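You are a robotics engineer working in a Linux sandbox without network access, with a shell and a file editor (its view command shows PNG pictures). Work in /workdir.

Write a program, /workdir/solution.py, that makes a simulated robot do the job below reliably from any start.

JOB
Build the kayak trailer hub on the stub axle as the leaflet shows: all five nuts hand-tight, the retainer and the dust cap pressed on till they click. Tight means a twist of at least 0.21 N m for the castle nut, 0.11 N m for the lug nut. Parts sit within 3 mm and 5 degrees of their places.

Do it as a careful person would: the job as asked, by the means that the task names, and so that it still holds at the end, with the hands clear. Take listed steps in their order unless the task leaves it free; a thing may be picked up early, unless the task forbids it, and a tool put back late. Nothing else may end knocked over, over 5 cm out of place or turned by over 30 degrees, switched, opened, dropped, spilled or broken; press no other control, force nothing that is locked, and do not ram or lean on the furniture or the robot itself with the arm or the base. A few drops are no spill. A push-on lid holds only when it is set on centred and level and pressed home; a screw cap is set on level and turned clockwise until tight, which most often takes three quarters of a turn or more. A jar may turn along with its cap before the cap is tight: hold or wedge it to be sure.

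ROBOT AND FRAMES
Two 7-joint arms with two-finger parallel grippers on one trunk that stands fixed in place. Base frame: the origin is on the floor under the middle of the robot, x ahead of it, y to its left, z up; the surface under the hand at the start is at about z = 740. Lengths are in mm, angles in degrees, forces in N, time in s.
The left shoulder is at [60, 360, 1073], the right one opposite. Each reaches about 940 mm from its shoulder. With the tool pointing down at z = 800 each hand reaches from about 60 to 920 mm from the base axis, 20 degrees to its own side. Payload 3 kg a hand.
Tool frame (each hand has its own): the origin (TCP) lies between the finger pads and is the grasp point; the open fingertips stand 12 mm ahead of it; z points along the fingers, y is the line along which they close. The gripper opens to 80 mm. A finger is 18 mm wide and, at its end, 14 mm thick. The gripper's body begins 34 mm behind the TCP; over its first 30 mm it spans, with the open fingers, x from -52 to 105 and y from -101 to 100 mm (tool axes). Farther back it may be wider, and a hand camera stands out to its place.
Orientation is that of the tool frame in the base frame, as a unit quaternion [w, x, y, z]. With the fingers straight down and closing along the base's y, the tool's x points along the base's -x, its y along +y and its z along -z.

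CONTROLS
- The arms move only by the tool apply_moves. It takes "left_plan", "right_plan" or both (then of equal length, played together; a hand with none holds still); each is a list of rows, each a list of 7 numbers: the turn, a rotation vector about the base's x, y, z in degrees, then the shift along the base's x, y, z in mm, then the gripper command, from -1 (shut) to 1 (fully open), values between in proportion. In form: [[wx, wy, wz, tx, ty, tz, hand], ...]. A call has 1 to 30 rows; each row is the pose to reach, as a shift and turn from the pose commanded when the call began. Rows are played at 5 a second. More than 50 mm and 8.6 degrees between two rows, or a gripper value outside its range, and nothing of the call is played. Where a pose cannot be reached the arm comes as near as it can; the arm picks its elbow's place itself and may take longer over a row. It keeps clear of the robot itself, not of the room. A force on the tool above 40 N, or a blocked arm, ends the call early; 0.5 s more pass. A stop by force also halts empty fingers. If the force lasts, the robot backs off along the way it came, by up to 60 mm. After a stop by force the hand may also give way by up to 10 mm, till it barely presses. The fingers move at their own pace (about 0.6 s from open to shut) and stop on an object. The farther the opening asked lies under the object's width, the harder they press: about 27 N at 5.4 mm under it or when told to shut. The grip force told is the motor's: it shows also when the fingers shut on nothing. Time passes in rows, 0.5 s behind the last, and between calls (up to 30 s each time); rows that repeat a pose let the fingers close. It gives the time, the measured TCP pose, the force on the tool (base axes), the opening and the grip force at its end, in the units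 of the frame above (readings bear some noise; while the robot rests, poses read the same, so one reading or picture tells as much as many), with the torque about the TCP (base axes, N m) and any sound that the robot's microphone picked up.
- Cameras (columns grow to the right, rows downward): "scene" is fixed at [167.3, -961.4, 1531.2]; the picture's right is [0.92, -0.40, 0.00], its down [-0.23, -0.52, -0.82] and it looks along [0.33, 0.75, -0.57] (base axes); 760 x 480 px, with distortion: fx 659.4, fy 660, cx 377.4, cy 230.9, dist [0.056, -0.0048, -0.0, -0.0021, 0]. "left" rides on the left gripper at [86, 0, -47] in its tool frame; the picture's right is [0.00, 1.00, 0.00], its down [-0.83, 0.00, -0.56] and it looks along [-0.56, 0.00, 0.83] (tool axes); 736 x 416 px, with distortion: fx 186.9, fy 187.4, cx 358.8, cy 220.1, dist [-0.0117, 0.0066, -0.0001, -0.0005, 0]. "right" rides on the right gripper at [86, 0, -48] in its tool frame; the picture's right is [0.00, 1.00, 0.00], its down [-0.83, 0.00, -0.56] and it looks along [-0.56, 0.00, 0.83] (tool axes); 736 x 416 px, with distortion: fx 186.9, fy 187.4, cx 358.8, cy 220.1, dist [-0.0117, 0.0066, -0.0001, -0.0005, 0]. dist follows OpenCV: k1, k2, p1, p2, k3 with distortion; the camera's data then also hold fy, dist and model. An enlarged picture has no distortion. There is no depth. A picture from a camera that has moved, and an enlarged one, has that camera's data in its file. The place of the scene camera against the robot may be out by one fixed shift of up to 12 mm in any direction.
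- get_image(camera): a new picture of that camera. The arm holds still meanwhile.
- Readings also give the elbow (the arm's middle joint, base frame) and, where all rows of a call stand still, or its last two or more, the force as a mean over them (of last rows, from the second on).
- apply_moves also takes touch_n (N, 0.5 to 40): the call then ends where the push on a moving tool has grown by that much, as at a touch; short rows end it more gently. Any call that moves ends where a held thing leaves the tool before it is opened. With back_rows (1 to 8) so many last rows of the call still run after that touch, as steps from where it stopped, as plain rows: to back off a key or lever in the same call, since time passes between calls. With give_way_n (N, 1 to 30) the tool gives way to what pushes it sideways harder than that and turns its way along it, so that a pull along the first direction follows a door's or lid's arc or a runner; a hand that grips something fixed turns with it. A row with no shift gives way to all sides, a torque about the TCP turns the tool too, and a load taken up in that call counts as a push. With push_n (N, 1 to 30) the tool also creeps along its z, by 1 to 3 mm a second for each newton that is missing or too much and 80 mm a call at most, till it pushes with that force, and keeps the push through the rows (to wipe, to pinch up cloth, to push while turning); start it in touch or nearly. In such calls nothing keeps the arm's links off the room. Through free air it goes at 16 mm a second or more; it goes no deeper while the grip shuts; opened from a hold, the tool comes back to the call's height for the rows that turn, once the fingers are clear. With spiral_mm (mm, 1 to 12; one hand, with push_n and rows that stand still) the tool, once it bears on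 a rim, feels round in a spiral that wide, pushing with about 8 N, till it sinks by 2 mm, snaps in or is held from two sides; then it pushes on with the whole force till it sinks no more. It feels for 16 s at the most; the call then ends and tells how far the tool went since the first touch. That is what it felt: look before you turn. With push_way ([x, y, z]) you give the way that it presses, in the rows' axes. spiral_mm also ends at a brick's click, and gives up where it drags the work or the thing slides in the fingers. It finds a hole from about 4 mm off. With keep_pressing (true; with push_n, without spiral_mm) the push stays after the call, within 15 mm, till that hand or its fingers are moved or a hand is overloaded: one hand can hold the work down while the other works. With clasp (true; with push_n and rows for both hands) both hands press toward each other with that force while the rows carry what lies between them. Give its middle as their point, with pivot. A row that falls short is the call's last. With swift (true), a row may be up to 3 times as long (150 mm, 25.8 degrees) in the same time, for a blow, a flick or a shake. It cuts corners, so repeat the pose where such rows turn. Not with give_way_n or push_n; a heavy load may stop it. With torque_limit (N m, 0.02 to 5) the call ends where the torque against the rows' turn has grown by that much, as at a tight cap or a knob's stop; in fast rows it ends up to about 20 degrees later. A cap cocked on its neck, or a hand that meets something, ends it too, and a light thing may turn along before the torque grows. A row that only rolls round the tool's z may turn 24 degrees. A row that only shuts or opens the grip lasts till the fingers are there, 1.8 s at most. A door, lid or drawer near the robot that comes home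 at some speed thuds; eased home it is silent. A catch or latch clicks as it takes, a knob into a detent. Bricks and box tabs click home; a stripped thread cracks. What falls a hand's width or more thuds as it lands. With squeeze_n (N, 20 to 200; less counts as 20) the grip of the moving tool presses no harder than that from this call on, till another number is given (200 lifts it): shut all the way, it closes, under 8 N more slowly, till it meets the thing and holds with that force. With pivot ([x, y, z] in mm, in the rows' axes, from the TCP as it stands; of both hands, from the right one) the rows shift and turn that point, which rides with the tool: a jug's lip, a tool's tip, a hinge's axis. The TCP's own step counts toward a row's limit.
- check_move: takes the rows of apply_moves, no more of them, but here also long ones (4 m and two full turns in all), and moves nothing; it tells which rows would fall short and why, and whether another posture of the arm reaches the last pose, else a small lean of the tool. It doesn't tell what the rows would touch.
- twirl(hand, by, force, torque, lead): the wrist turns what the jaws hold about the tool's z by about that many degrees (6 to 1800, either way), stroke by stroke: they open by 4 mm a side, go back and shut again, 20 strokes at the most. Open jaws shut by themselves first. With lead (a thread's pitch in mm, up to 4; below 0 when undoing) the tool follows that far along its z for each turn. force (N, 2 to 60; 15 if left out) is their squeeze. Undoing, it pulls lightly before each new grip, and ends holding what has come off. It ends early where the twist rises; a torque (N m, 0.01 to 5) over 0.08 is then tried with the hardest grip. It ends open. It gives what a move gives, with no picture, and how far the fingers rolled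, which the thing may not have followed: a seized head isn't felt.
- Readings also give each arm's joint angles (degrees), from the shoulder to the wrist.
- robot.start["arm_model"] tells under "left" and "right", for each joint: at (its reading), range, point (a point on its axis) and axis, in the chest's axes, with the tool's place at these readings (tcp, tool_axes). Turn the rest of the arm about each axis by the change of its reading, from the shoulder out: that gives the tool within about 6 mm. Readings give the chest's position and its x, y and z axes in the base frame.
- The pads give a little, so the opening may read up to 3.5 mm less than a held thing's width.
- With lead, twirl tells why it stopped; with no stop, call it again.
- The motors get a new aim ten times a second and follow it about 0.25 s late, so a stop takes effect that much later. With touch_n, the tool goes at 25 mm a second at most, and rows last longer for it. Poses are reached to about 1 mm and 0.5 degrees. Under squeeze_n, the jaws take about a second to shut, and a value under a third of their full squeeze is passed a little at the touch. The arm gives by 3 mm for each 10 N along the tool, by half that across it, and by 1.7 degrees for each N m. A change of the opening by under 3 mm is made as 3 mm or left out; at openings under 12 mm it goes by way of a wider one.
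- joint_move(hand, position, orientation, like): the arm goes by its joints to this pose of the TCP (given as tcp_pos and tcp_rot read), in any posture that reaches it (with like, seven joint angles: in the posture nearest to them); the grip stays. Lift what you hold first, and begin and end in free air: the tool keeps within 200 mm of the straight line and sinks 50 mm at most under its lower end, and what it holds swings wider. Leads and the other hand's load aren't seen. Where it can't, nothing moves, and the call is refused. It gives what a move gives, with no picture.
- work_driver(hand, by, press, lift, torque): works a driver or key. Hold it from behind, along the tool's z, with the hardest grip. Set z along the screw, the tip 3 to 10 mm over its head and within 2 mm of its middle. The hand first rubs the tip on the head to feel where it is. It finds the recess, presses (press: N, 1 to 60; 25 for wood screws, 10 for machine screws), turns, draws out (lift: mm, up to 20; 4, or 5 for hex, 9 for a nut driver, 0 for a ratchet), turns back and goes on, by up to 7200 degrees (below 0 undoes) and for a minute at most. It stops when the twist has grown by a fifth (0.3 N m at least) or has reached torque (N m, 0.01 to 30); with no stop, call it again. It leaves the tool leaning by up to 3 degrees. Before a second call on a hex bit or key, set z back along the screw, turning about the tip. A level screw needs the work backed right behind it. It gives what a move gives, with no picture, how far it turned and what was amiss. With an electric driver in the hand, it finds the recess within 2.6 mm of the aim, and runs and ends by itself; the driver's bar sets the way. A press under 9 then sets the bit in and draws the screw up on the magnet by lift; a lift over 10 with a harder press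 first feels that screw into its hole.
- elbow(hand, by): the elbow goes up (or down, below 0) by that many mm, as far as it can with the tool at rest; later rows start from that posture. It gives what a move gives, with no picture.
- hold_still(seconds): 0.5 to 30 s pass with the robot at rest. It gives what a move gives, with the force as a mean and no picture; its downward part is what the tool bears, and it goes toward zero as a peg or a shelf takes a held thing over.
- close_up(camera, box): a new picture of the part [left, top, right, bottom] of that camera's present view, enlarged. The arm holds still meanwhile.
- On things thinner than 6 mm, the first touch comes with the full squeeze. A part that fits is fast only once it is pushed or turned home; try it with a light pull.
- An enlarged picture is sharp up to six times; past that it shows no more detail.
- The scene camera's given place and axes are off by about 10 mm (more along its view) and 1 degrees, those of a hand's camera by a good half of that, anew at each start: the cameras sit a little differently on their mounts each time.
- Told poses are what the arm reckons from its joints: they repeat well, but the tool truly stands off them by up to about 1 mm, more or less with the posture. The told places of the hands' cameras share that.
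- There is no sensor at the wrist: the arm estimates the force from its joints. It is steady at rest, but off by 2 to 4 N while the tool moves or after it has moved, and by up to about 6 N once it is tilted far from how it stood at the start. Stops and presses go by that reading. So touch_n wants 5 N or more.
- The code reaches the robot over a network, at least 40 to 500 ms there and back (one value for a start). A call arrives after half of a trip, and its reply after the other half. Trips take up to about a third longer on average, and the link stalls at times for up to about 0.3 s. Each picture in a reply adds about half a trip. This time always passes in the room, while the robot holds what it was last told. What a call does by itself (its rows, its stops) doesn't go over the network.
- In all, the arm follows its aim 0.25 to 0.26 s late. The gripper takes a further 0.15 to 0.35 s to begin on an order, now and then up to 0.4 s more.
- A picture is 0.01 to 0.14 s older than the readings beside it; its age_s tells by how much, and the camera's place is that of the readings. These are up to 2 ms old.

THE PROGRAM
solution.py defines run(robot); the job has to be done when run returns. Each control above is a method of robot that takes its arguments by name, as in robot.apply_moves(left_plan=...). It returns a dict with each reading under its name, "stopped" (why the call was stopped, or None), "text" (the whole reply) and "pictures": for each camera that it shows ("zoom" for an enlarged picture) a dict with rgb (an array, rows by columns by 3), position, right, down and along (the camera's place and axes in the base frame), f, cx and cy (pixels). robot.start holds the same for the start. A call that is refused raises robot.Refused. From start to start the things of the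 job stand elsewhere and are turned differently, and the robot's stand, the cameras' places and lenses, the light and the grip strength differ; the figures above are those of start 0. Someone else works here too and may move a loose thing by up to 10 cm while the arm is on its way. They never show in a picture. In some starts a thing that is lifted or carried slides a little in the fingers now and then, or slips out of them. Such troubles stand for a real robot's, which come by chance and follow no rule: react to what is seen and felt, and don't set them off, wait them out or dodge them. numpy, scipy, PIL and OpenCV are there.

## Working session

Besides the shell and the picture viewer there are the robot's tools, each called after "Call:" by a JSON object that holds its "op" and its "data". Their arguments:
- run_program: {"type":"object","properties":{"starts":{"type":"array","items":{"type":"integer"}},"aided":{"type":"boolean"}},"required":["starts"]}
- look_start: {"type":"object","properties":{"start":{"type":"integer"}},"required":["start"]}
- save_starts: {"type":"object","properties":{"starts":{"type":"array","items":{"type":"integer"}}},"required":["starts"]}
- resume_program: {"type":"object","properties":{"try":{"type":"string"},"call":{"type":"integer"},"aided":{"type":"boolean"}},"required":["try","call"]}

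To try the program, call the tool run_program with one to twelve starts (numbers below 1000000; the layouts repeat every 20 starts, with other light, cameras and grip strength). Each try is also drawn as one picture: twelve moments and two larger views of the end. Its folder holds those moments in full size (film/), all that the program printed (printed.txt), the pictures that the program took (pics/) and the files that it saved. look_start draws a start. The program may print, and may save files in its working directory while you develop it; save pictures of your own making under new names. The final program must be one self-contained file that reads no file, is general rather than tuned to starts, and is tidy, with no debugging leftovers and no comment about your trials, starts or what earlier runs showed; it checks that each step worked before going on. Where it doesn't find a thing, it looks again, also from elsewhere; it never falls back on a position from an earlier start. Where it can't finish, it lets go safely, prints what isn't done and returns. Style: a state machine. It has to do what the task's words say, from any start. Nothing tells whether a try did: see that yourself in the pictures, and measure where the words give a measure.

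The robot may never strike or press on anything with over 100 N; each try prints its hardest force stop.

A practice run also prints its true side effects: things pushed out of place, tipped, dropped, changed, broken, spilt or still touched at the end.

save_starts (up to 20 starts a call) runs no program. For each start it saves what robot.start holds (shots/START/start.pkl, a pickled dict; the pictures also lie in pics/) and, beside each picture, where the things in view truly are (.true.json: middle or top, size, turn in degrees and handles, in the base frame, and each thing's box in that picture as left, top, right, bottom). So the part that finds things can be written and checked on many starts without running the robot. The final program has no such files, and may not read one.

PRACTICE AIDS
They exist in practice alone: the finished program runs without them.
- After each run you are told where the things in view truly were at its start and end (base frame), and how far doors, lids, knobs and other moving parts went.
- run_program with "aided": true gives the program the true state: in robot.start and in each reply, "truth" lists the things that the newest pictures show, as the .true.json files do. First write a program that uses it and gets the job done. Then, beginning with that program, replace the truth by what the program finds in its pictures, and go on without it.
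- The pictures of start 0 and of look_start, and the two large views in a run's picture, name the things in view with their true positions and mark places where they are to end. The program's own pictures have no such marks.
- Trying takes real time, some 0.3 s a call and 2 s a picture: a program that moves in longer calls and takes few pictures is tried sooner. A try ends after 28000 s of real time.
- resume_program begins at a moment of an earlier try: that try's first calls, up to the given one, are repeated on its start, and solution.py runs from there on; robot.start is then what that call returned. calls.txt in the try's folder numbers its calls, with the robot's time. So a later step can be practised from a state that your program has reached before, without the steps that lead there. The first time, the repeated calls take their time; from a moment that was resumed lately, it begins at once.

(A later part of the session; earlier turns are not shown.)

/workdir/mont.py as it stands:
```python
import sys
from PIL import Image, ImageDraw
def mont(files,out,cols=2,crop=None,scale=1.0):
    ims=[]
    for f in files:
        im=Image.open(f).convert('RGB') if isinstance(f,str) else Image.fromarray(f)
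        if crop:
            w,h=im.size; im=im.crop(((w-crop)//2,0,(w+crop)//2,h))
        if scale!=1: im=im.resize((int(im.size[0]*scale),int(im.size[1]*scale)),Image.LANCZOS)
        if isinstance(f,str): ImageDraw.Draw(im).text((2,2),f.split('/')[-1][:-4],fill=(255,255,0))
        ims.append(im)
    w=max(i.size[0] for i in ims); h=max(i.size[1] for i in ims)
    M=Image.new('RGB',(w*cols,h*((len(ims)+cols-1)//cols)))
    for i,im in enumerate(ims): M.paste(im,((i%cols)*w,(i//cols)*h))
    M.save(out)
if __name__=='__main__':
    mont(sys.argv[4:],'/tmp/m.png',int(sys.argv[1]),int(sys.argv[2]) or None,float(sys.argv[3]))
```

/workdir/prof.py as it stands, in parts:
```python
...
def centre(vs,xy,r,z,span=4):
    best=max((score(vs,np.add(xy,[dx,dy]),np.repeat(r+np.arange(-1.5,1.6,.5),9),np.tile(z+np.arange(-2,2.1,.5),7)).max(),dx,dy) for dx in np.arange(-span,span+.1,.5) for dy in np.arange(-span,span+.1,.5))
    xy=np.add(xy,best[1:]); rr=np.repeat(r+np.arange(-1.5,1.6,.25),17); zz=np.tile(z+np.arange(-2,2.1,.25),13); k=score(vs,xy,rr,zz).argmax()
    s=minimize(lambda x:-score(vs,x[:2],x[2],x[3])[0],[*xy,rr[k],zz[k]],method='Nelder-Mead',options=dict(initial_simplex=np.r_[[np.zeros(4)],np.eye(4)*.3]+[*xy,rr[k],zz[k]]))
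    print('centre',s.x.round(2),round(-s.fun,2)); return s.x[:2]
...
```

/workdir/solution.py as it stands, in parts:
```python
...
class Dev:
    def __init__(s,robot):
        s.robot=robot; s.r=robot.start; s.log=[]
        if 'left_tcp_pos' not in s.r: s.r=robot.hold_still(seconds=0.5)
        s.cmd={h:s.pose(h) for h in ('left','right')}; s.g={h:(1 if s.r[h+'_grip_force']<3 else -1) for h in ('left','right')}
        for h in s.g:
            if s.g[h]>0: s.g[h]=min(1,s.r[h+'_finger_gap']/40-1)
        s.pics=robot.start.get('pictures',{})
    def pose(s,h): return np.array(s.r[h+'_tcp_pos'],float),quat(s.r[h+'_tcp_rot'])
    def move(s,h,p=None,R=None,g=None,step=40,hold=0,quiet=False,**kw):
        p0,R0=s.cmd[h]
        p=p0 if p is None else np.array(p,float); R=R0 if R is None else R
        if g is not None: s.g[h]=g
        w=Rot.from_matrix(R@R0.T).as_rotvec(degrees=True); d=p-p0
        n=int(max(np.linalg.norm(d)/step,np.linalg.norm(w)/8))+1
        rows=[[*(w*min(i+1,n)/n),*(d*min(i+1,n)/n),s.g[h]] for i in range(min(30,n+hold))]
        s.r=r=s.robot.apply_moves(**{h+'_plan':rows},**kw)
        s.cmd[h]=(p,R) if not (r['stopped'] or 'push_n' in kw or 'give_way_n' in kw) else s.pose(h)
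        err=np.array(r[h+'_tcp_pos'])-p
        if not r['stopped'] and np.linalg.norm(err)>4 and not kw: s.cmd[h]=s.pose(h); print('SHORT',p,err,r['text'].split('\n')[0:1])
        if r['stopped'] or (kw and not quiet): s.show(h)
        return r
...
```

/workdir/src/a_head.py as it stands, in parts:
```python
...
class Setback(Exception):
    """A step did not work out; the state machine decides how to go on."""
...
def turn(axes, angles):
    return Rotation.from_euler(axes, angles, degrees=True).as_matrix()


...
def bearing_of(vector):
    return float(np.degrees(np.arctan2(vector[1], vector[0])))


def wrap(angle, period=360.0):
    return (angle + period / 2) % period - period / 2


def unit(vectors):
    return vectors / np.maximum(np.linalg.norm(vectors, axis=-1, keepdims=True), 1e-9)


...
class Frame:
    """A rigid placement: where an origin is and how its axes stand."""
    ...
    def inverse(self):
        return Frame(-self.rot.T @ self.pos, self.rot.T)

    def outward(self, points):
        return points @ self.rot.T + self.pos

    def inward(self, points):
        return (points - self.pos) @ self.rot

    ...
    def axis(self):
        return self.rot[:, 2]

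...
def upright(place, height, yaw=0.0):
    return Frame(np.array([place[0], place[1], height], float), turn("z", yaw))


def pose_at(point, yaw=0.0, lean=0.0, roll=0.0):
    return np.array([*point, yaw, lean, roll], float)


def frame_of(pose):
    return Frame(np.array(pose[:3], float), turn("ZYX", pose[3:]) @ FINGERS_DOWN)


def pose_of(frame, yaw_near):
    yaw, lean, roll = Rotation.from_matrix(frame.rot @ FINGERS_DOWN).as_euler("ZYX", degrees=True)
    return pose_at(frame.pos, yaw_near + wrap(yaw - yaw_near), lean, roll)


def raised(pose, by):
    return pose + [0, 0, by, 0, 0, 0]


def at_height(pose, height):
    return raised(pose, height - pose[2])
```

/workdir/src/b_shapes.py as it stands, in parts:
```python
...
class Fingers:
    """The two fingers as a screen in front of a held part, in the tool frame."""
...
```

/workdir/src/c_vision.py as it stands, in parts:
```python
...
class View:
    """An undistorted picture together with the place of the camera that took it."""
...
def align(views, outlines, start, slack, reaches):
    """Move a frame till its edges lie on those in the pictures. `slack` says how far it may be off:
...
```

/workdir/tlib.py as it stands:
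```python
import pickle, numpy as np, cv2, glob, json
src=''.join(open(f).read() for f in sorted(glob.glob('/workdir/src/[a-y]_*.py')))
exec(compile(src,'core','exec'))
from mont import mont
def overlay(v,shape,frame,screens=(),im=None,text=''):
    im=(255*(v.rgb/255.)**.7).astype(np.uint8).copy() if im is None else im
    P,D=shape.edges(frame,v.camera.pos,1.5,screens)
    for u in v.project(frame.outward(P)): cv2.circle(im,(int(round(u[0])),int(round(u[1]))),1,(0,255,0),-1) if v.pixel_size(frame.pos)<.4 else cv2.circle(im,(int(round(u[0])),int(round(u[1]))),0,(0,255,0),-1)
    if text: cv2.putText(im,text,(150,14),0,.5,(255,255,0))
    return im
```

View /tmp/m.png

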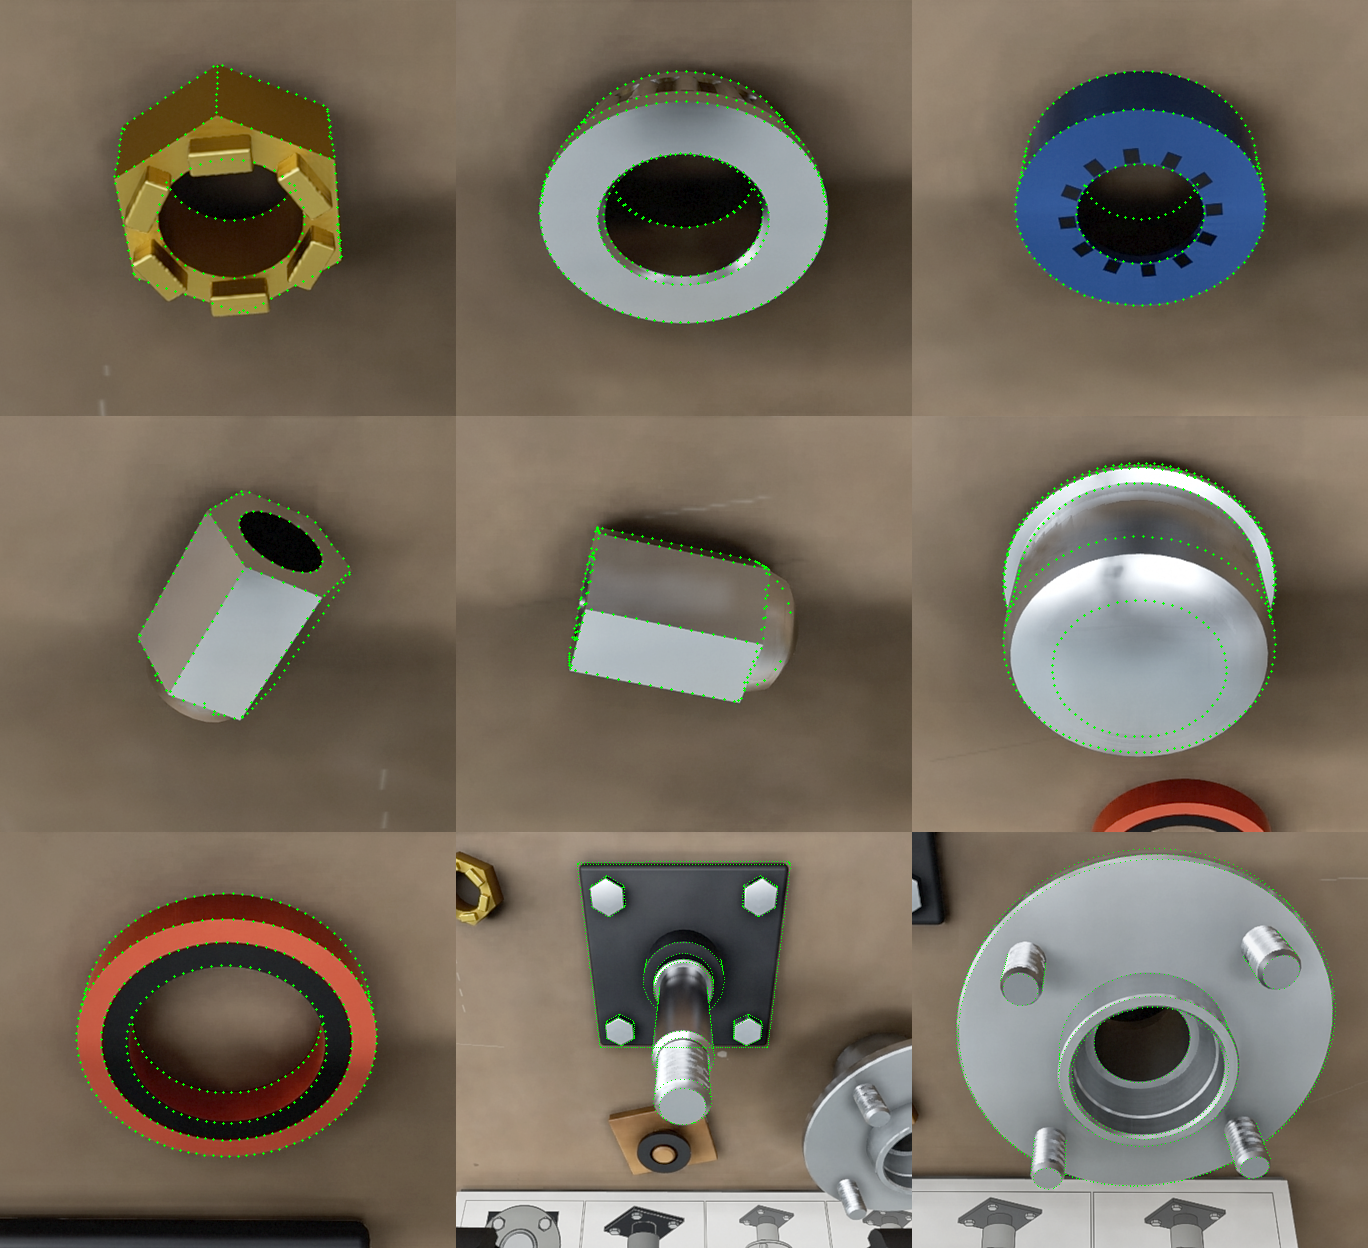

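```bash
cd /workdir; cat > src/d_arm.py <<'EOF'


# ---------------------------------------------------------------- one arm with its camera

class FingerEdges:
    """Straight edges of the fully open fingers in the tool frame: the hand camera's own yardstick."""
    radius = 40.0
    LINES = np.array([
        [(8.44, 14.42, 10.22), (8.59, 14.49, -5.62)], [(8.56, 9.48, 9.56), (8.68, 9.43, -5.40)],
        [(8.44, 14.42, 10.22), (8.44, 0.5, 10.22)], [(8.45, 15.87, -5.60), (10.07, 25.43, -22.43)],
        [(10.07, 25.43, -22.43), (10.18, 25.37, -29.09)], [(8.79, 8.05, -5.93), (-8.78, 7.98, -5.72)],
        [(-8.78, 7.98, -5.72), (-8.58, 0.27, -5.35)], [(-8.78, 7.98, -5.72), (-10.84, 16.39, -20.13)],
        [(10.48, 13.16, -22.59), (-11.53, 12.07, -23.15)], [(-11.53, 12.07, -23.15), (-10.15, 11.38, -29.77)]])

    def __init__(self, gap):
        lines = self.LINES + [0, gap / 2, 0]
        self.lines = np.concatenate([lines, lines * [1, -1, 1]])

    def edges(self, *_):
        share = np.linspace(0.1, 0.9, 14)[:, None, None]
        starts, runs = self.lines[:, 0], self.lines[:, 1] - self.lines[:, 0]
        return (starts + share * runs).reshape(-1, 3), np.tile(unit(runs), (len(share), 1))


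class Arm:
    def __init__(self, robot, side):
        self.robot, self.side = robot, side
        self.sign = 1 if side == "left" else -1
        self.shoulder = np.array([60.0, self.sign * 360.0, 1073.0])
        self.reply = robot.hold_still(seconds=0.5)
        self.pose = pose_at(self.reading("tcp_pos"))
        self.pose[3] = self.azimuth(self.pose) + self.sign * self.reading("joint angles")[6]
        self.pose = self.measured()
        self.gap = FULL_GAP if self.reading("grip_force") < 3 else 0.0
        self.lens = robot.get_image(camera=side)["pictures"][side]
        self.told_mount = Frame(np.array([86.0, 0.0, -47.0]), turn("YZ", [-34.15, 90]))
        self.mount = self.told_mount

    def reading(self, name):
        return np.array(self.reply[f"{self.side}_{name}"], float)

    def azimuth(self, point):
        return bearing_of(np.subtract(point[:2], self.shoulder[:2]))

    def tool(self):
        w, x, y, z = self.reading("tcp_rot")
        return Frame(self.reading("tcp_pos"), Rotation.from_quat([x, y, z, w]).as_matrix())

    def measured(self):
        return pose_of(self.tool(), self.pose[3])

    def rows(self, poses, gaps):
        start = frame_of(self.pose)
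        return [[*map(float, Rotation.from_matrix(frame_of(pose).rot @ start.rot.T).as_rotvec(degrees=True)),
                 *map(float, pose[:3] - start.pos), float(2 * gap / FULL_GAP - 1)]
                for pose, gap in zip(poses, gaps)]

    def play(self, poses, gaps=None, **options):
        """One call of apply_moves. Returns why it stopped, or None."""
        gaps = [self.gap] * len(poses) if gaps is None else gaps
        self.reply = self.robot.apply_moves(**{f"{self.side}_plan": self.rows(poses, gaps)}, **options)
        self.pose, self.gap = poses[-1].copy(), gaps[-1]
        yielding = "push_n" in options or "give_way_n" in options
        if self.reply["stopped"] or yielding or np.linalg.norm(self.reading("tcp_pos") - self.pose[:3]) > 6:
            self.pose = self.measured()
        return self.reply["stopped"]

    def move(self, *goals, speed=220.0, rest=0, **options):
        """Go through the poses along straight lines, easing in and out. Returns why it stopped, or None."""
        path, here = [], self.pose
        for goal in goals:
            span = max(np.linalg.norm((goal - here)[:3]) * 5 / speed, np.linalg.norm((goal - here)[3:]) / 7.5)
            count = int(np.ceil(span + 0.01))
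            pace = np.array([0.5, *[1.0] * (count - 1), 0.5] if span > 1 else [1.0])
            path += [here + share * (goal - here) for share in np.cumsum(pace) / pace.sum()]
            here = goal
        path += [here] * rest
        for first in range(0, len(path), 22):
            part = path[first:first + 22]
            stopped = self.play(part, **options)
            if stopped or np.linalg.norm((self.pose - part[-1])[:3]) > 6:
                return stopped or "fell short"
        return None

    def go(self, *goals, **options):
        """A move through free air, which must not meet anything."""
        stopped = self.move(*goals, **options)
        if stopped:
            raise Setback(f"the {self.side} arm did not get there: {stopped}")

    def set_gap(self, gap, **options):
        self.play([self.pose] * 2, [gap] * 2, **options)
        return float(self.reading("finger_gap"))

    def settle(self):
        self.reply = self.robot.hold_still(seconds=0.5)

    def look(self, point, half_height):
        """An enlarged picture that spans `half_height` mm up and down from a point."""
        tool = self.tool()
        local = (tool @ self.mount).inward(np.asarray(point, float))
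        size = np.array(self.lens["rgb"].shape[1::-1], float)
        scale = self.lens["f"] / max(local[2], 20.0)
        half = size / size[1] * np.clip(scale * half_height, size[1] / 12, size[1] / 2.2)
        middle = np.clip(scale * local[:2] + [self.lens["cx"], self.lens["cy"]], half, size - 1 - half)
        box = [float(v) for v in (*(middle - half), *(middle + half))]
        picture = self.robot.close_up(camera=self.side, box=box)["pictures"]["zoom"]
        axes = Rotation.from_matrix(np.array([picture[k] for k in ("right", "down", "along")]).T).as_matrix()
        tool.rot = axes @ self.told_mount.rot.T
        view = View(picture, tool @ self.mount)
        view.tool = tool
        return view

    def calibrate(self):
        """Find how the camera really sits on the hand, from pictures of the open fingers."""
        self.mount = self.told_mount
        fingers = FingerEdges(float(self.reading("finger_gap")))
        views = [self.look(self.tool().outward(np.array([0.0, y, -11.0])), half)
                 for y, half in ((0, 47), (-50, 27), (50, 27))]
        for view in views:
            view.camera = self.told_mount
        slack = [6, 6, 6, 1.2, 1.2, 1.2]
        rough = fit(views[0], fingers, [Frame(np.zeros(3))], (12, 12, 12), slack, tries=6)
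        fine = align(views[1:], [fingers.edges()] * 2, rough.frame, slack, (4, 3, 2, 2))
        self.mount = fine.frame.inverse() @ self.told_mount
        return fine.score
EOF
cat > devtools.py <<'EOF'


import pickle, time
LOG=[]
_look=Arm.look
def look(self,point,half,tag=''):
    v=_look(self,point,half)
    v.entry=dict(tag=tag,side=self.side,rgb=v.rgb,f=v.f,cx=v.centre[0],cy=v.centre[1],campos=v.camera.pos,camrot=v.camera.rot,toolpos=v.tool.pos,toolrot=v.tool.rot,gap=float(self.reading('finger_gap')),t=self.reply['time_s'])
    LOG.append(v.entry); return v
Arm.look=look
def save(): pickle.dump(LOG,open('log.pkl','wb'))
def show(a,tag=''):
    r=a.reply; h=a.side
    extra=[l for l in r['text'].split('\n') if not l.startswith(('left_','right_','chest','time_s','left joints','right joints','truth'))]
    print(tag,'t',r['time_s'],'p',r[h+'_tcp_pos'],'yaw %.1f'%a.measured()[3],'F',r[h+'_wrist_force'],'T',r[h+'_wrist_torque'],'gap',r[h+'_finger_gap'],r[h+'_grip_force'],extra)
def truth(robot,*names,cam='scene'):
    for t in robot.get_image(camera=cam).get('truth',[]):
        if any(n in t['name'] for n in names): print('   TRUE',t['name'],t['centre'],'yaw',t['yaw'],'tilt',t['tilt'],t['foot_top_z'])
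def fmt(m): return f"{m.frame.pos.round(2)} tilt {m.frame.tilt:.1f} yaw {m.frame.yaw:.1f} score {m.score:.2f}"
EOF
cat > expl.py <<'EOF'

FLAT=[5,5,.3,.1,.1,10]
def park(a): a.go(at_height(a.pose,max(a.pose[2],1000)),pose_at([400,a.sign*560,1100]))
def setup(robot):
    L,R=Arm(robot,'left'),Arm(robot,'right')
    L.mount=Frame(L.mount.pos+[1.96,2.23,3.02],L.mount.rot@Rotation.from_rotvec([.02,-.08,-.33],degrees=True).as_matrix())
    R.mount=Frame(R.mount.pos+[-.5,-.28,-.16],R.mount.rot@Rotation.from_rotvec([-.12,-.02,-.18],degrees=True).as_matrix())
    return L,R
AX=np.array([649.9,-0.5])
def pick(a,shape,G,zg,width,yaw=0,zc=0,high=960):
    c=G[0].outward(np.array([0,0,shape.height/2]))
    a.go(at_height(a.pose,high),pose_at([c[0],c[1],high],yaw)); a.set_gap(min(80,width+18))
    a.go(pose_at([c[0],c[1],zg+55],yaw),rest=3)
    m=fit(a.look(c,shape.radius*1.5+5,'close'),shape,G,(6,6,0),FLAT); print('close',fmt(m))
    c=m.frame.outward(np.array([0,0,shape.height/2]))
    if shape.period==60: yaw=yaw+wrap(m.frame.yaw+90-yaw,60)
    a.go(pose_at([c[0],c[1],zg+12],yaw),speed=120); print(a.move(pose_at([c[0],c[1],zg],yaw),touch_n=8,rest=2)); show(a,'down')
    t=a.tool(); a.set_gap(0); show(a,'shut')
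    held=t.inverse()@m.frame
    a.go(raised(a.pose,40),speed=80,rest=3); show(a,'lifted')
    return inhand(a,shape,held)
def inhand(a,shape,held):
    t=a.tool(); g=t@held
    v=a.look(g.outward(np.array([0,0,shape.height*(.5 if shape is not HUB else .85)])),shape.radius*1.3+4,'inhand')
    m=fit(v,shape,[v.tool@held],(2,2,2),[2,2,2,3,3,3],[(Fingers(float(a.reading('finger_gap'))),v.tool)])
    h=v.tool.inverse()@m.frame
    print('inhand',h.pos.round(2),'axis',np.degrees(h.axis[:2]).round(1),'score %.2f'%m.score,'expected',held.pos.round(2))
    return h
def seat_pose(a,held,xy,z,yaw,flip=False):
    t=frame_of(pose_at([0,0,0],yaw)); return pose_at(np.array([*xy,z])-t.rot@held.pos,yaw)
def side_look(a,z,half=45,tag='side',lean=-25,yaw=0):
    P=np.array([*AX,z]); t=frame_of(pose_at([0,0,0],yaw,lean))@a.mount
    a.go(at_height(a.pose,max(a.pose[2],950))); a.go(pose_at(P-t.axis*230-t.pos,yaw,lean),rest=3); v=a.look(P,half,tag); a.go(raised(a.pose,60)); return v
EOF
cat > exp.py <<'EOF'
def run(robot):
    try:
        L,R=setup(robot)
        for a in (L,R):
            m=a.mount; a.go(pose_at([450,a.sign*400,1080],0,34),rest=3); print(a.calibrate(),(a.mount.pos-m.pos).round(2),Rotation.from_matrix(m.rot.T@a.mount.rot).as_rotvec(degrees=True).round(2)); a.mount=m
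        park(R); a=L
        for yaw in (0,-90,-170):
            a.go(pose_at([*AX,960],yaw),pose_at([*AX,915],yaw),rest=3)
            print('axle',yaw,fmt(fit(a.look([*AX,860],40,'axle'),AXLE,[upright(AX,740)],(3,3,1),[3,3,1,.1,.1,1])))
        for shape,xy,w,rel in ((SEAL,[546,26],49,853),(BEARING,[715,290],46,853)):
            h=pick(a,shape,[upright(xy,740)],753,w)
            a.go(at_height(a.pose,930),seat_pose(a,h,AX,905,0),rest=3); h=inhand(a,shape,h)
            a.go(seat_pose(a,h,AX,882,0)); a.move(at_height(a.pose,rel),touch_n=6,rest=2); show(a,'over'); a.look([*AX,rel],40,'over')
            a.set_gap(w+14); show(a,'released'); a.go(at_height(a.pose,950)); show(a,'up'); side_look(a,785); truth(robot,'seal','bear',cam='left')
        h=pick(a,HUB,[upright([727,133],740,4.5)],740+71+13.5,58,yaw=4.5)
        a.go(at_height(a.pose,1000),seat_pose(a,h,AX,895,0),rest=3); h=inhand(a,HUB,h); show(a,'above')
        a.go(seat_pose(a,h,AX,882,0)); a.move(seat_pose(a,h,AX,765,0),touch_n=7); show(a,'touch'); a.settle(); show(a); h=inhand(a,HUB,h); truth(robot,'seal','bear','hub',cam='left')
        a.play([a.pose]*10,push_n=20); show(a,'pushed'); h=inhand(a,HUB,h); truth(robot,'seal','bear','hub',cam='left')
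        a.set_gap(76); a.go(at_height(a.pose,950)); side_look(a,820,70); truth(robot,'seal','bear','hub',cam='left')
        park(a)
    finally: save()
EOF
cat > build.sh <<'EOF'
#!/bin/bash
cd /workdir
case $1 in
 exp) cat src/[a-y]_*.py devtools.py expl.py exp.py > solution.py;;
 dev) cat src/*.py devrun.py > solution.py;;
 final) cat src/*.py > solution.py;;
esac
python3 -m py_compile solution.py
EOF
chmod +x build.sh; ./build.sh exp
cat > shw.py <<'EOF'
import sys,glob,pickle
from mont import mont
d=sorted(glob.glob('/workdir/runs/*'))[-1] if sys.argv[1]=='last' else glob.glob(f'/workdir/runs/{sys.argv[1]}*')[0]
L=pickle.load(open(d+'/log.pkl','rb')); sel=sys.argv[2].split(',')
ims=[e['rgb'][::-1,::-1][:,130:-130] for i,e in enumerate(L) if e['tag'] in sel or str(i) in sel]
print(len(ims)); mont(ims,'/tmp/m.png',int(sys.argv[3]) if len(sys.argv)>3 else 3,None,float(sys.argv[4]) if len(sys.argv)>4 else 1)
EOF
```

```text
(no output)
```

Call:
{"op": "run_program", "data": {"starts": [0], "aided": true}}

```text
start 0: the program crashed; ended at 62 s after 46 calls; force stops 1, the hardest at 40 N; side effects: none; picture: runs/006_start0/film.png
truly, at the start (base frame, mm): grease seal middle [546.0, 26.0, 744.0], turned 7.0 degrees; taper bearing middle [715.0, 290.0, 748.0], turned 172.0 degrees; taper bearing middle [516.0, -139.0, 747.0], turned -81.0 degrees; alloy wheel hub middle [727.0, 133.0, 786.0], turned -176.0 degrees; spindle washer middle [788.0, -14.0, 760.0], turned -75.0 degrees; castle nut middle [607.0, -116.0, 749.0], turned 156.0 degrees; blue nut retainer middle [568.0, -327.0, 746.0], turned -53.0 degrees; lug nut middle [545.0, 162.0, 749.0], turned -27.0 degrees; lug nut middle [650.0, 409.0, 749.0], turned -144.0 degrees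; lug nut middle [566.0, -250.0, 749.0], turned 76.0 degrees; lug nut middle [645.0, -245.0, 749.0], turned -25.0 degrees; dust cap middle [461.0, 14.0, 756.0], turned 127.0 degrees
truly, at the end (base frame, mm): grease seal middle [649.0, 0.0, 779.0], turned 0.0 degrees; taper bearing middle [775.0, 343.0, 748.0], turned 172.0 degrees; taper bearing middle [516.0, -139.0, 747.0], turned -81.0 degrees; alloy wheel hub middle [727.0, 133.0, 786.0], turned -176.0 degrees; spindle washer middle [788.0, -14.0, 760.0], turned -75.0 degrees; castle nut middle [607.0, -116.0, 749.0], turned 156.0 degrees; blue nut retainer middle [568.0, -327.0, 746.0], turned -53.0 degrees; lug nut middle [545.0, 162.0, 749.0], turned -27.0 degrees; lug nut middle [650.0, 409.0, 749.0], turned -144.0 degrees; lug nut middle [566.0, -250.0, 749.0], turned 76.0 degrees; lug nut middle [645.0, -245.0, 749.0], turned -25.0 degrees; dust cap middle [461.0, 14.0, 756.0], turned 127.0 degrees; washer stand middle [788.0, -14.0, 752.0], turned -75.0 degrees; leaflet middle [946.0, 18.0, 873.0], turned -90.0 degrees; work gloves middle [1016.0, 498.0, 753.0], turned -82.0 degrees
0.42411598563194275 [ 0.01  0.12 -0.09] [ 0.07 -0.04  0.04]
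0.4458504915237427 [ 0.02 -0.33  0.  ] [ 0.02  0.12 -0.08]
axle 0 [ 6.5030e+02 -2.3000e-01  7.4009e+02] tilt 0.1 yaw -0.0 score 0.33
axle -90 [ 6.4968e+02 -6.6000e-01  7.3974e+02] tilt 0.1 yaw 0.4 score 0.35
axle -170 [ 6.4929e+02 -1.5000e-01  7.3977e+02] tilt 0.0 yaw 0.4 score 0.32
close [546.63  25.11 739.92] tilt 0.0 yaw -0.1 score 0.66
None
down t 37.0 p [546.6, 24.9, 753.3] yaw -0.0 F [-0.7, -0.6, 1.2] T [0.07, -0.13, 0.11] gap 66.9 0.0 []
shut t 39.0 p [546.5, 24.9, 753.3] yaw 0.0 F [-0.6, -0.7, 1.2] T [0.07, -0.14, 0.11] gap 47.5 27.2 []
lifted t 41.0 p [546.4, 24.8, 793.1] yaw -0.0 F [-2.0, -0.3, -0.3] T [-0.15, -0.5, -0.23] gap 47.5 26.7 []
inhand [ 0.16 -0.09 12.98] axis [-0.1  0.4] score 0.58 expected [-0.    0.18 13.38]
inhand [-0.28 -0.08 13.45] axis [-0.3  0.4] score 0.57 expected [ 0.16 -0.09 12.98]
over t 47.7 p [649.3, 0.1, 853.2] yaw -0.0 F [-1.7, -1.2, 0.8] T [-0.01, -0.28, 0.14] gap 47.5 27.1 []
released t 49.1 p [649.3, 0.1, 853.2] yaw 0.0 F [-1.6, -1.2, 1.1] T [-0.01, -0.27, 0.14] gap 62.7 0.0 []
up t 50.5 p [649.2, -0.8, 949.9] yaw -0.0 F [-0.9, -0.6, -1.6] T [-0.04, -0.1, -0.01] gap 62.7 0.0 []
   TRUE grease seal [649.0, 0.0, 779.0] yaw 0.0 tilt 12 [768.0, 791.0]
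   TRUE taper bearing [715.0, 290.0, 748.0] yaw 172.0 tilt 0 [740.0, 755.0]
   TRUE taper bearing [516.0, -139.0, 747.0] yaw -81.0 tilt 180 [740.0, 755.0]
close [713.04 296.13 740.02] tilt 0.0 yaw 0.0 score 0.05
Traceback (most recent call last):
  File "solution.py", line 543, in run
    h=pick(a,shape,[upright(xy,740)],753,w)
  File "solution.py", line 516, in pick
    a.go(pose_at([c[0],c[1],zg+12],yaw),speed=120); print(a.move(pose_at([c[0],c[1],zg],yaw),touch_n=8,rest=2)); show(a,'down')
    ~~~~^^^^^^^^^^^^^^^^^^^^^^^^^^^^^^^^^^^^^^^^^^
  File "solution.py", line 443, in go
    raise Setback(f"the {self.side} arm did not get there: {stopped}")
<run_path>.Setback: the left arm did not get there: stopped in row 3 (left hand): the force on the tool passed its limit at 40 N (the readings are from after the stop); the commanded pose is now the measured one
```

```bash
cd /workdir; d=$(ls -d runs/* | tail -1); head -c 3800 $d/printed.txt; python3 shw.py last side,inhand,over 4 0.75
```

```text
0.42411598563194275 [ 0.01  0.12 -0.09] [ 0.07 -0.04  0.04]
0.4458504915237427 [ 0.02 -0.33  0.  ] [ 0.02  0.12 -0.08]
axle 0 [ 6.5030e+02 -2.3000e-01  7.4009e+02] tilt 0.1 yaw -0.0 score 0.33
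axle -90 [ 6.4968e+02 -6.6000e-01  7.3974e+02] tilt 0.1 yaw 0.4 score 0.35
axle -170 [ 6.4929e+02 -1.5000e-01  7.3977e+02] tilt 0.0 yaw 0.4 score 0.32
close [546.63  25.11 739.92] tilt 0.0 yaw -0.1 score 0.66
None
down t 37.0 p [546.6, 24.9, 753.3] yaw -0.0 F [-0.7, -0.6, 1.2] T [0.07, -0.13, 0.11] gap 66.9 0.0 []
shut t 39.0 p [546.5, 24.9, 753.3] yaw 0.0 F [-0.6, -0.7, 1.2] T [0.07, -0.14, 0.11] gap 47.5 27.2 []
lifted t 41.0 p [546.4, 24.8, 793.1] yaw -0.0 F [-2.0, -0.3, -0.3] T [-0.15, -0.5, -0.23] gap 47.5 26.7 []
inhand [ 0.16 -0.09 12.98] axis [-0.1  0.4] score 0.58 expected [-0.    0.18 13.38]
inhand [-0.28 -0.08 13.45] axis [-0.3  0.4] score 0.57 expected [ 0.16 -0.09 12.98]
over t 47.7 p [649.3, 0.1, 853.2] yaw -0.0 F [-1.7, -1.2, 0.8] T [-0.01, -0.28, 0.14] gap 47.5 27.1 []
released t 49.1 p [649.3, 0.1, 853.2] yaw 0.0 F [-1.6, -1.2, 1.1] T [-0.01, -0.27, 0.14] gap 62.7 0.0 []
up t 50.5 p [649.2, -0.8, 949.9] yaw -0.0 F [-0.9, -0.6, -1.6] T [-0.04, -0.1, -0.01] gap 62.7 0.0 []
   TRUE grease seal [649.0, 0.0, 779.0] yaw 0.0 tilt 12 [768.0, 791.0]
   TRUE taper bearing [715.0, 290.0, 748.0] yaw 172.0 tilt 0 [740.0, 755.0]
   TRUE taper bearing [516.0, -139.0, 747.0] yaw -81.0 tilt 180 [740.0, 755.0]
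close [713.04 296.13 740.02] tilt 0.0 yaw 0.0 score 0.05
Traceback (most recent call last):
  File "solution.py", line 543, in run
    h=pick(a,shape,[upright(xy,740)],753,w)
  File "solution.py", line 516, in pick
    a.go(pose_at([c[0],c[1],zg+12],yaw),speed=120); print(a.move(pose_at([c[0],c[1],zg],yaw),touch_n=8,rest=2)); show(a,'down')
    ~~~~^^^^^^^^^^^^^^^^^^^^^^^^^^^^^^^^^^^^^^^^^^
  File "solution.py", line 443, in go
    raise Setback(f"the {self.side} arm did not get there: {stopped}")
<run_path>.Setback: the left arm did not get there: stopped in row 3 (left hand): the force on the tool passed its limit at 40 N (the readings are from after the stop); the commanded pose is now the measured one
4
```

View /tmp/m.png

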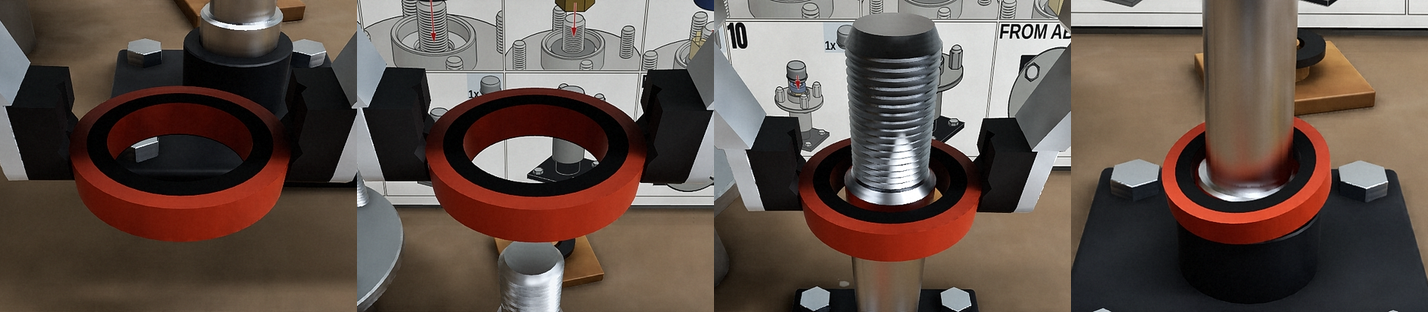

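```bash
cd /workdir
sed -n 28,46p runs/006_start0/calls.txt | tr '\n' ';'
cat > exp.py <<'EOF'
def run(robot):
    try:
        L,R=setup(robot); a=L; a.set_gap(80)
        a.go(at_height(a.pose,960))
        AX[:]=[650.3,-0.2]
        for shape,xy,w,rel in ((BEARING,[775,343],46,853),):
            h=pick(a,shape,[upright(xy,740)],753,w)
            a.go(at_height(a.pose,930),seat_pose(a,h,AX,905,0),rest=3); h=inhand(a,shape,h)
            a.go(seat_pose(a,h,AX,882,0)); a.move(at_height(a.pose,rel),touch_n=6,rest=2); show(a,'over'); a.look([*AX,rel],40,'over')
            a.set_gap(w+14); show(a,'released'); a.go(at_height(a.pose,950)); show(a,'up'); side_look(a,785); truth(robot,'seal','bear',cam='left')
        h=pick(a,HUB,[upright([727,133],740,4.5)],740+71+13.5,58,yaw=4.5)
        a.go(at_height(a.pose,1000),seat_pose(a,h,AX,895,0),rest=3); h=inhand(a,HUB,h); show(a,'above')
        a.go(seat_pose(a,h,AX,882,0)); a.move(seat_pose(a,h,AX,765,0),touch_n=7); show(a,'touch'); a.settle(); show(a); h=inhand(a,HUB,h); truth(robot,'seal','bear','hub',cam='left')
        a.play([a.pose]*10,push_n=20); show(a,'pushed'); h=inhand(a,HUB,h); truth(robot,'seal','bear','hub',cam='left')
        a.set_gap(76); a.go(at_height(a.pose,950)); side_look(a,820,70); truth(robot,'seal','bear','hub',cam='left')
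        park(a)
    finally: save()
EOF
./build.sh exp
```

```text
28 41.0 s apply_moves;29 41.0 s close_up;30 44.1 s apply_moves;31 44.2 s close_up;32 45.0 s apply_moves;33 47.7 s apply_moves;34 47.7 s close_up;35 49.1 s apply_moves;36 50.5 s apply_moves;37 51.2 s apply_moves;38 53.4 s apply_moves;39 53.4 s close_up;40 54.6 s apply_moves;41 54.7 s get_image;42 57.4 s apply_moves;43 58.3 s apply_moves;44 60.5 s apply_moves;45 60.5 s close_up;46 62.0 s apply_moves;
```

Call:
{"op": "resume_program", "data": {"try": "006_start0", "call": 44, "aided": true}}

```text
start 0: the program crashed; ended at 122 s after 48 calls; force stops 0; side effects: none; picture: runs/007_start0/film.png
truly, at the start (base frame, mm): grease seal middle [546.0, 26.0, 744.0], turned 7.0 degrees; taper bearing middle [715.0, 290.0, 748.0], turned 172.0 degrees; taper bearing middle [516.0, -139.0, 747.0], turned -81.0 degrees; alloy wheel hub middle [727.0, 133.0, 786.0], turned -176.0 degrees; spindle washer middle [788.0, -14.0, 760.0], turned -75.0 degrees; castle nut middle [607.0, -116.0, 749.0], turned 156.0 degrees; blue nut retainer middle [568.0, -327.0, 746.0], turned -53.0 degrees; lug nut middle [545.0, 162.0, 749.0], turned -27.0 degrees; lug nut middle [650.0, 409.0, 749.0], turned -144.0 degrees; lug nut middle [566.0, -250.0, 749.0], turned 76.0 degrees; lug nut middle [645.0, -245.0, 749.0], turned -25.0 degrees; dust cap middle [461.0, 14.0, 756.0], turned 127.0 degrees
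truly, at the end (base frame, mm): taper bearing middle [516.0, -139.0, 747.0], turned -81.0 degrees; alloy wheel hub middle [651.0, 0.0, 818.0], turned 180.0 degrees; spindle washer middle [788.0, -14.0, 760.0], turned -75.0 degrees; castle nut middle [607.0, -116.0, 749.0], turned 156.0 degrees; blue nut retainer middle [568.0, -327.0, 746.0], turned -53.0 degrees; lug nut middle [545.0, 162.0, 749.0], turned -27.0 degrees; lug nut middle [650.0, 409.0, 749.0], turned -144.0 degrees; lug nut middle [566.0, -250.0, 749.0], turned 76.0 degrees; lug nut middle [645.0, -245.0, 749.0], turned -25.0 degrees; dust cap middle [461.0, 14.0, 756.0], turned 127.0 degrees; washer stand middle [788.0, -14.0, 752.0], turned -75.0 degrees; leaflet middle [946.0, 18.0, 873.0], turned -90.0 degrees
[726.91 132.83 739.64] tilt 0.0 yaw 4.5 score 0.84
None
down t 100.3 p [726.9, 133.3, 824.4] yaw 4.4 F [0.0, -0.4, 0.1] T [-0.07, -0.06, 0.17] gap 76.0 0.0 []
shut t 102.5 p [726.9, 133.2, 824.4] yaw 4.4 F [-0.5, -0.5, 0.8] T [0.17, -0.15, 0.14] gap 58.1 27.2 []
lifted t 104.5 p [726.9, 133.3, 864.3] yaw 4.4 F [-0.6, -0.5, -7.3] T [-0.01, -0.15, -0.14] gap 58.1 26.7 []
inhand [-0.58 -0.5  84.51] axis [0.4 0.3] score 0.78 expected [-0.46 -1.   84.75]
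inhand [-0.6  -0.53 84.54] axis [0.4 0.3] score 0.80 expected [-0.58 -0.5  84.51]
above t 107.8 p [650.0, 0.0, 979.0] yaw -0.3 F [-0.2, 0.1, -7.7] T [-0.02, -0.04, 0.06] gap 58.1 26.9 []
touch t 114.2 p [650.2, 0.2, 856.3] yaw -0.3 F [0.0, -0.9, -5.8] T [-0.05, -0.28, 0.18] gap 58.1 26.7 ["stopped in row 4 (left hand): the force on the tool changed by as much as was asked; the commanded pose now lies on the row's line, as far along as the tool got"]
 t 115.2 p [650.1, 0.2, 856.3] yaw -0.3 F [-0.6, -0.6, -6.2] T [-0.03, -0.22, 0.17] gap 58.1 27.0 []
inhand [-0.74 -0.48 84.5 ] axis [0.5 0.3] score 0.76 expected [-0.6  -0.53 84.54]
   TRUE grease seal [650.0, 0.0, 776.0] yaw 0.0 tilt 1 [772.0, 781.0]
   TRUE taper bearing [650.0, 0.0, 788.0] yaw 174.0 tilt 1 [780.0, 796.0]
   TRUE taper bearing [516.0, -139.0, 747.0] yaw -81.0 tilt 180 [740.0, 755.0]
   TRUE alloy wheel hub [650.0, 0.0, 818.0] yaw 180.0 tilt 0 [771.0, 865.0]
pushed t 118.1 p [651.3, 0.3, 855.8] yaw -0.3 F [-3.9, 1.9, 14.0] T [0.04, -0.13, 0.0] gap 58.1 27.4 []
inhand [ 1.23 -0.27 84.45] axis [-0.9  0.1] score 0.76 expected [-0.74 -0.48 84.5 ]
   TRUE grease seal [650.0, 0.0, 776.0] yaw 0.0 tilt 0 [772.0, 780.0]
   TRUE taper bearing [650.0, 0.0, 788.0] yaw 174.0 tilt 0 [780.0, 795.0]
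   TRUE taper bearing [516.0, -139.0, 747.0] yaw -81.0 tilt 180 [740.0, 755.0]
   TRUE alloy wheel hub [651.0, 0.0, 818.0] yaw 180.0 tilt 1 [770.0, 865.0]
Traceback (most recent call last):
  File "solution.py", line 547, in run
    a.set_gap(76); a.go(at_height(a.pose,950)); side_look(a,820,70); truth(robot,'seal','bear','hub',cam='left')
                   ~~~~^^^^^^^^^^^^^^^^^^^^^^^
  File "solution.py", line 443, in go
    raise Setback(f"the {self.side} arm did not get there: {stopped}")
<run_path>.Setback: the left arm did not get there: fell short
```

```bash
cd /workdir; d=$(ls -d runs/* | tail -1); echo $d; head -c 2500 $d/printed.txt; python3 shw.py last side,inhand,over 4 0.75
```

```text
runs/007_start0
close [774.75 342.99 740.06] tilt 0.1 yaw 0.0 score 0.84
None
down t 73.3 p [774.9, 343.6, 753.1] yaw -0.5 F [-0.7, -1.2, -0.6] T [-0.04, -0.05, 0.25] gap 63.5 0.0 []
shut t 75.3 p [774.9, 343.7, 753.1] yaw -0.0 F [-0.9, -0.9, -0.4] T [-0.03, -0.16, 0.17] gap 44.8 27.3 []
lifted t 77.3 p [775.1, 343.4, 793.0] yaw 0.0 F [-0.2, -0.9, -0.5] T [0.07, -0.1, -0.21] gap 44.8 27.3 []
inhand [ 0.08  0.04 12.73] axis [ 0.1 -0.2] score 0.79 expected [ 0.12 -0.61 13.04]
inhand [-0.02  0.04 12.77] axis [ 0.1 -0.2] score 0.74 expected [ 0.08  0.04 12.73]
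over t 85.1 p [650.0, 0.1, 852.9] yaw -0.5 F [-0.2, -1.2, -0.8] T [-0.09, -0.06, -0.01] gap 44.8 26.5 []
released t 86.6 p [650.1, 0.1, 853.0] yaw -0.5 F [0.0, -1.2, -0.1] T [-0.08, -0.05, 0.0] gap 60.0 0.1 []
up t 87.9 p [649.6, 0.0, 950.6] yaw -0.3 F [-1.0, -0.3, -1.2] T [-0.08, -0.17, 0.0] gap 60.0 0.1 []
   TRUE grease seal [650.0, 0.0, 777.0] yaw 0.0 tilt 3 [772.0, 783.0]
   TRUE taper bearing [650.0, 0.0, 789.0] yaw 174.0 tilt 3 [780.0, 797.0]
   TRUE taper bearing [516.0, -139.0, 747.0] yaw -81.0 tilt 180 [740.0, 755.0]
close [726.91 132.83 739.64] tilt 0.0 yaw 4.5 score 0.84
None
down t 100.3 p [726.9, 133.3, 824.4] yaw 4.4 F [0.0, -0.4, 0.1] T [-0.07, -0.06, 0.17] gap 76.0 0.0 []
shut t 102.5 p [726.9, 133.2, 824.4] yaw 4.4 F [-0.5, -0.5, 0.8] T [0.17, -0.15, 0.14] gap 58.1 27.2 []
lifted t 104.5 p [726.9, 133.3, 864.3] yaw 4.4 F [-0.6, -0.5, -7.3] T [-0.01, -0.15, -0.14] gap 58.1 26.7 []
inhand [-0.58 -0.5  84.51] axis [0.4 0.3] score 0.78 expected [-0.46 -1.   84.75]
inhand [-0.6  -0.53 84.54] axis [0.4 0.3] score 0.80 expected [-0.58 -0.5  84.51]
above t 107.8 p [650.0, 0.0, 979.0] yaw -0.3 F [-0.2, 0.1, -7.7] T [-0.02, -0.04, 0.06] gap 58.1 26.9 []
touch t 114.2 p [650.2, 0.2, 856.3] yaw -0.3 F [0.0, -0.9, -5.8] T [-0.05, -0.28, 0.18] gap 58.1 26.7 ["stopped in row 4 (left hand): the force on the tool changed by as much as was asked; the commanded pose now lies on the row's line, as far along as the tool got"]
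 t 115.2 p [650.1, 0.2, 856.3] yaw -0.3 F [-0.6, -0.6, -6.2] T [-0.03, -0.22, 0.17] gap 58.1 27.0 []
inhand [-0.74 -0.48 84.5 ] axis [0.5 0.3] score 0.76 expected [-0.6  -0.53 84.54]
   TRUE grease seal [650.0, 0.0, 776.0] yaw 0.0 tilt 1 [772.0, 781.0]
   TRUE taper bearing [650.0, 0.0, 788.0] yaw 174.0 tilt 1 [780.0, 796.0]
   TRUE taper bearing [516.0, -139.0, 747.0] yaw -81.0 tilt 180 [740.0, 755.0]
   TRUE alloy wheel hub [650.0, 0.0, 818.0] yaw 180.0 tilt 0 [771.0, 865.0]
pushed t 118.1 p [651.3,8
```

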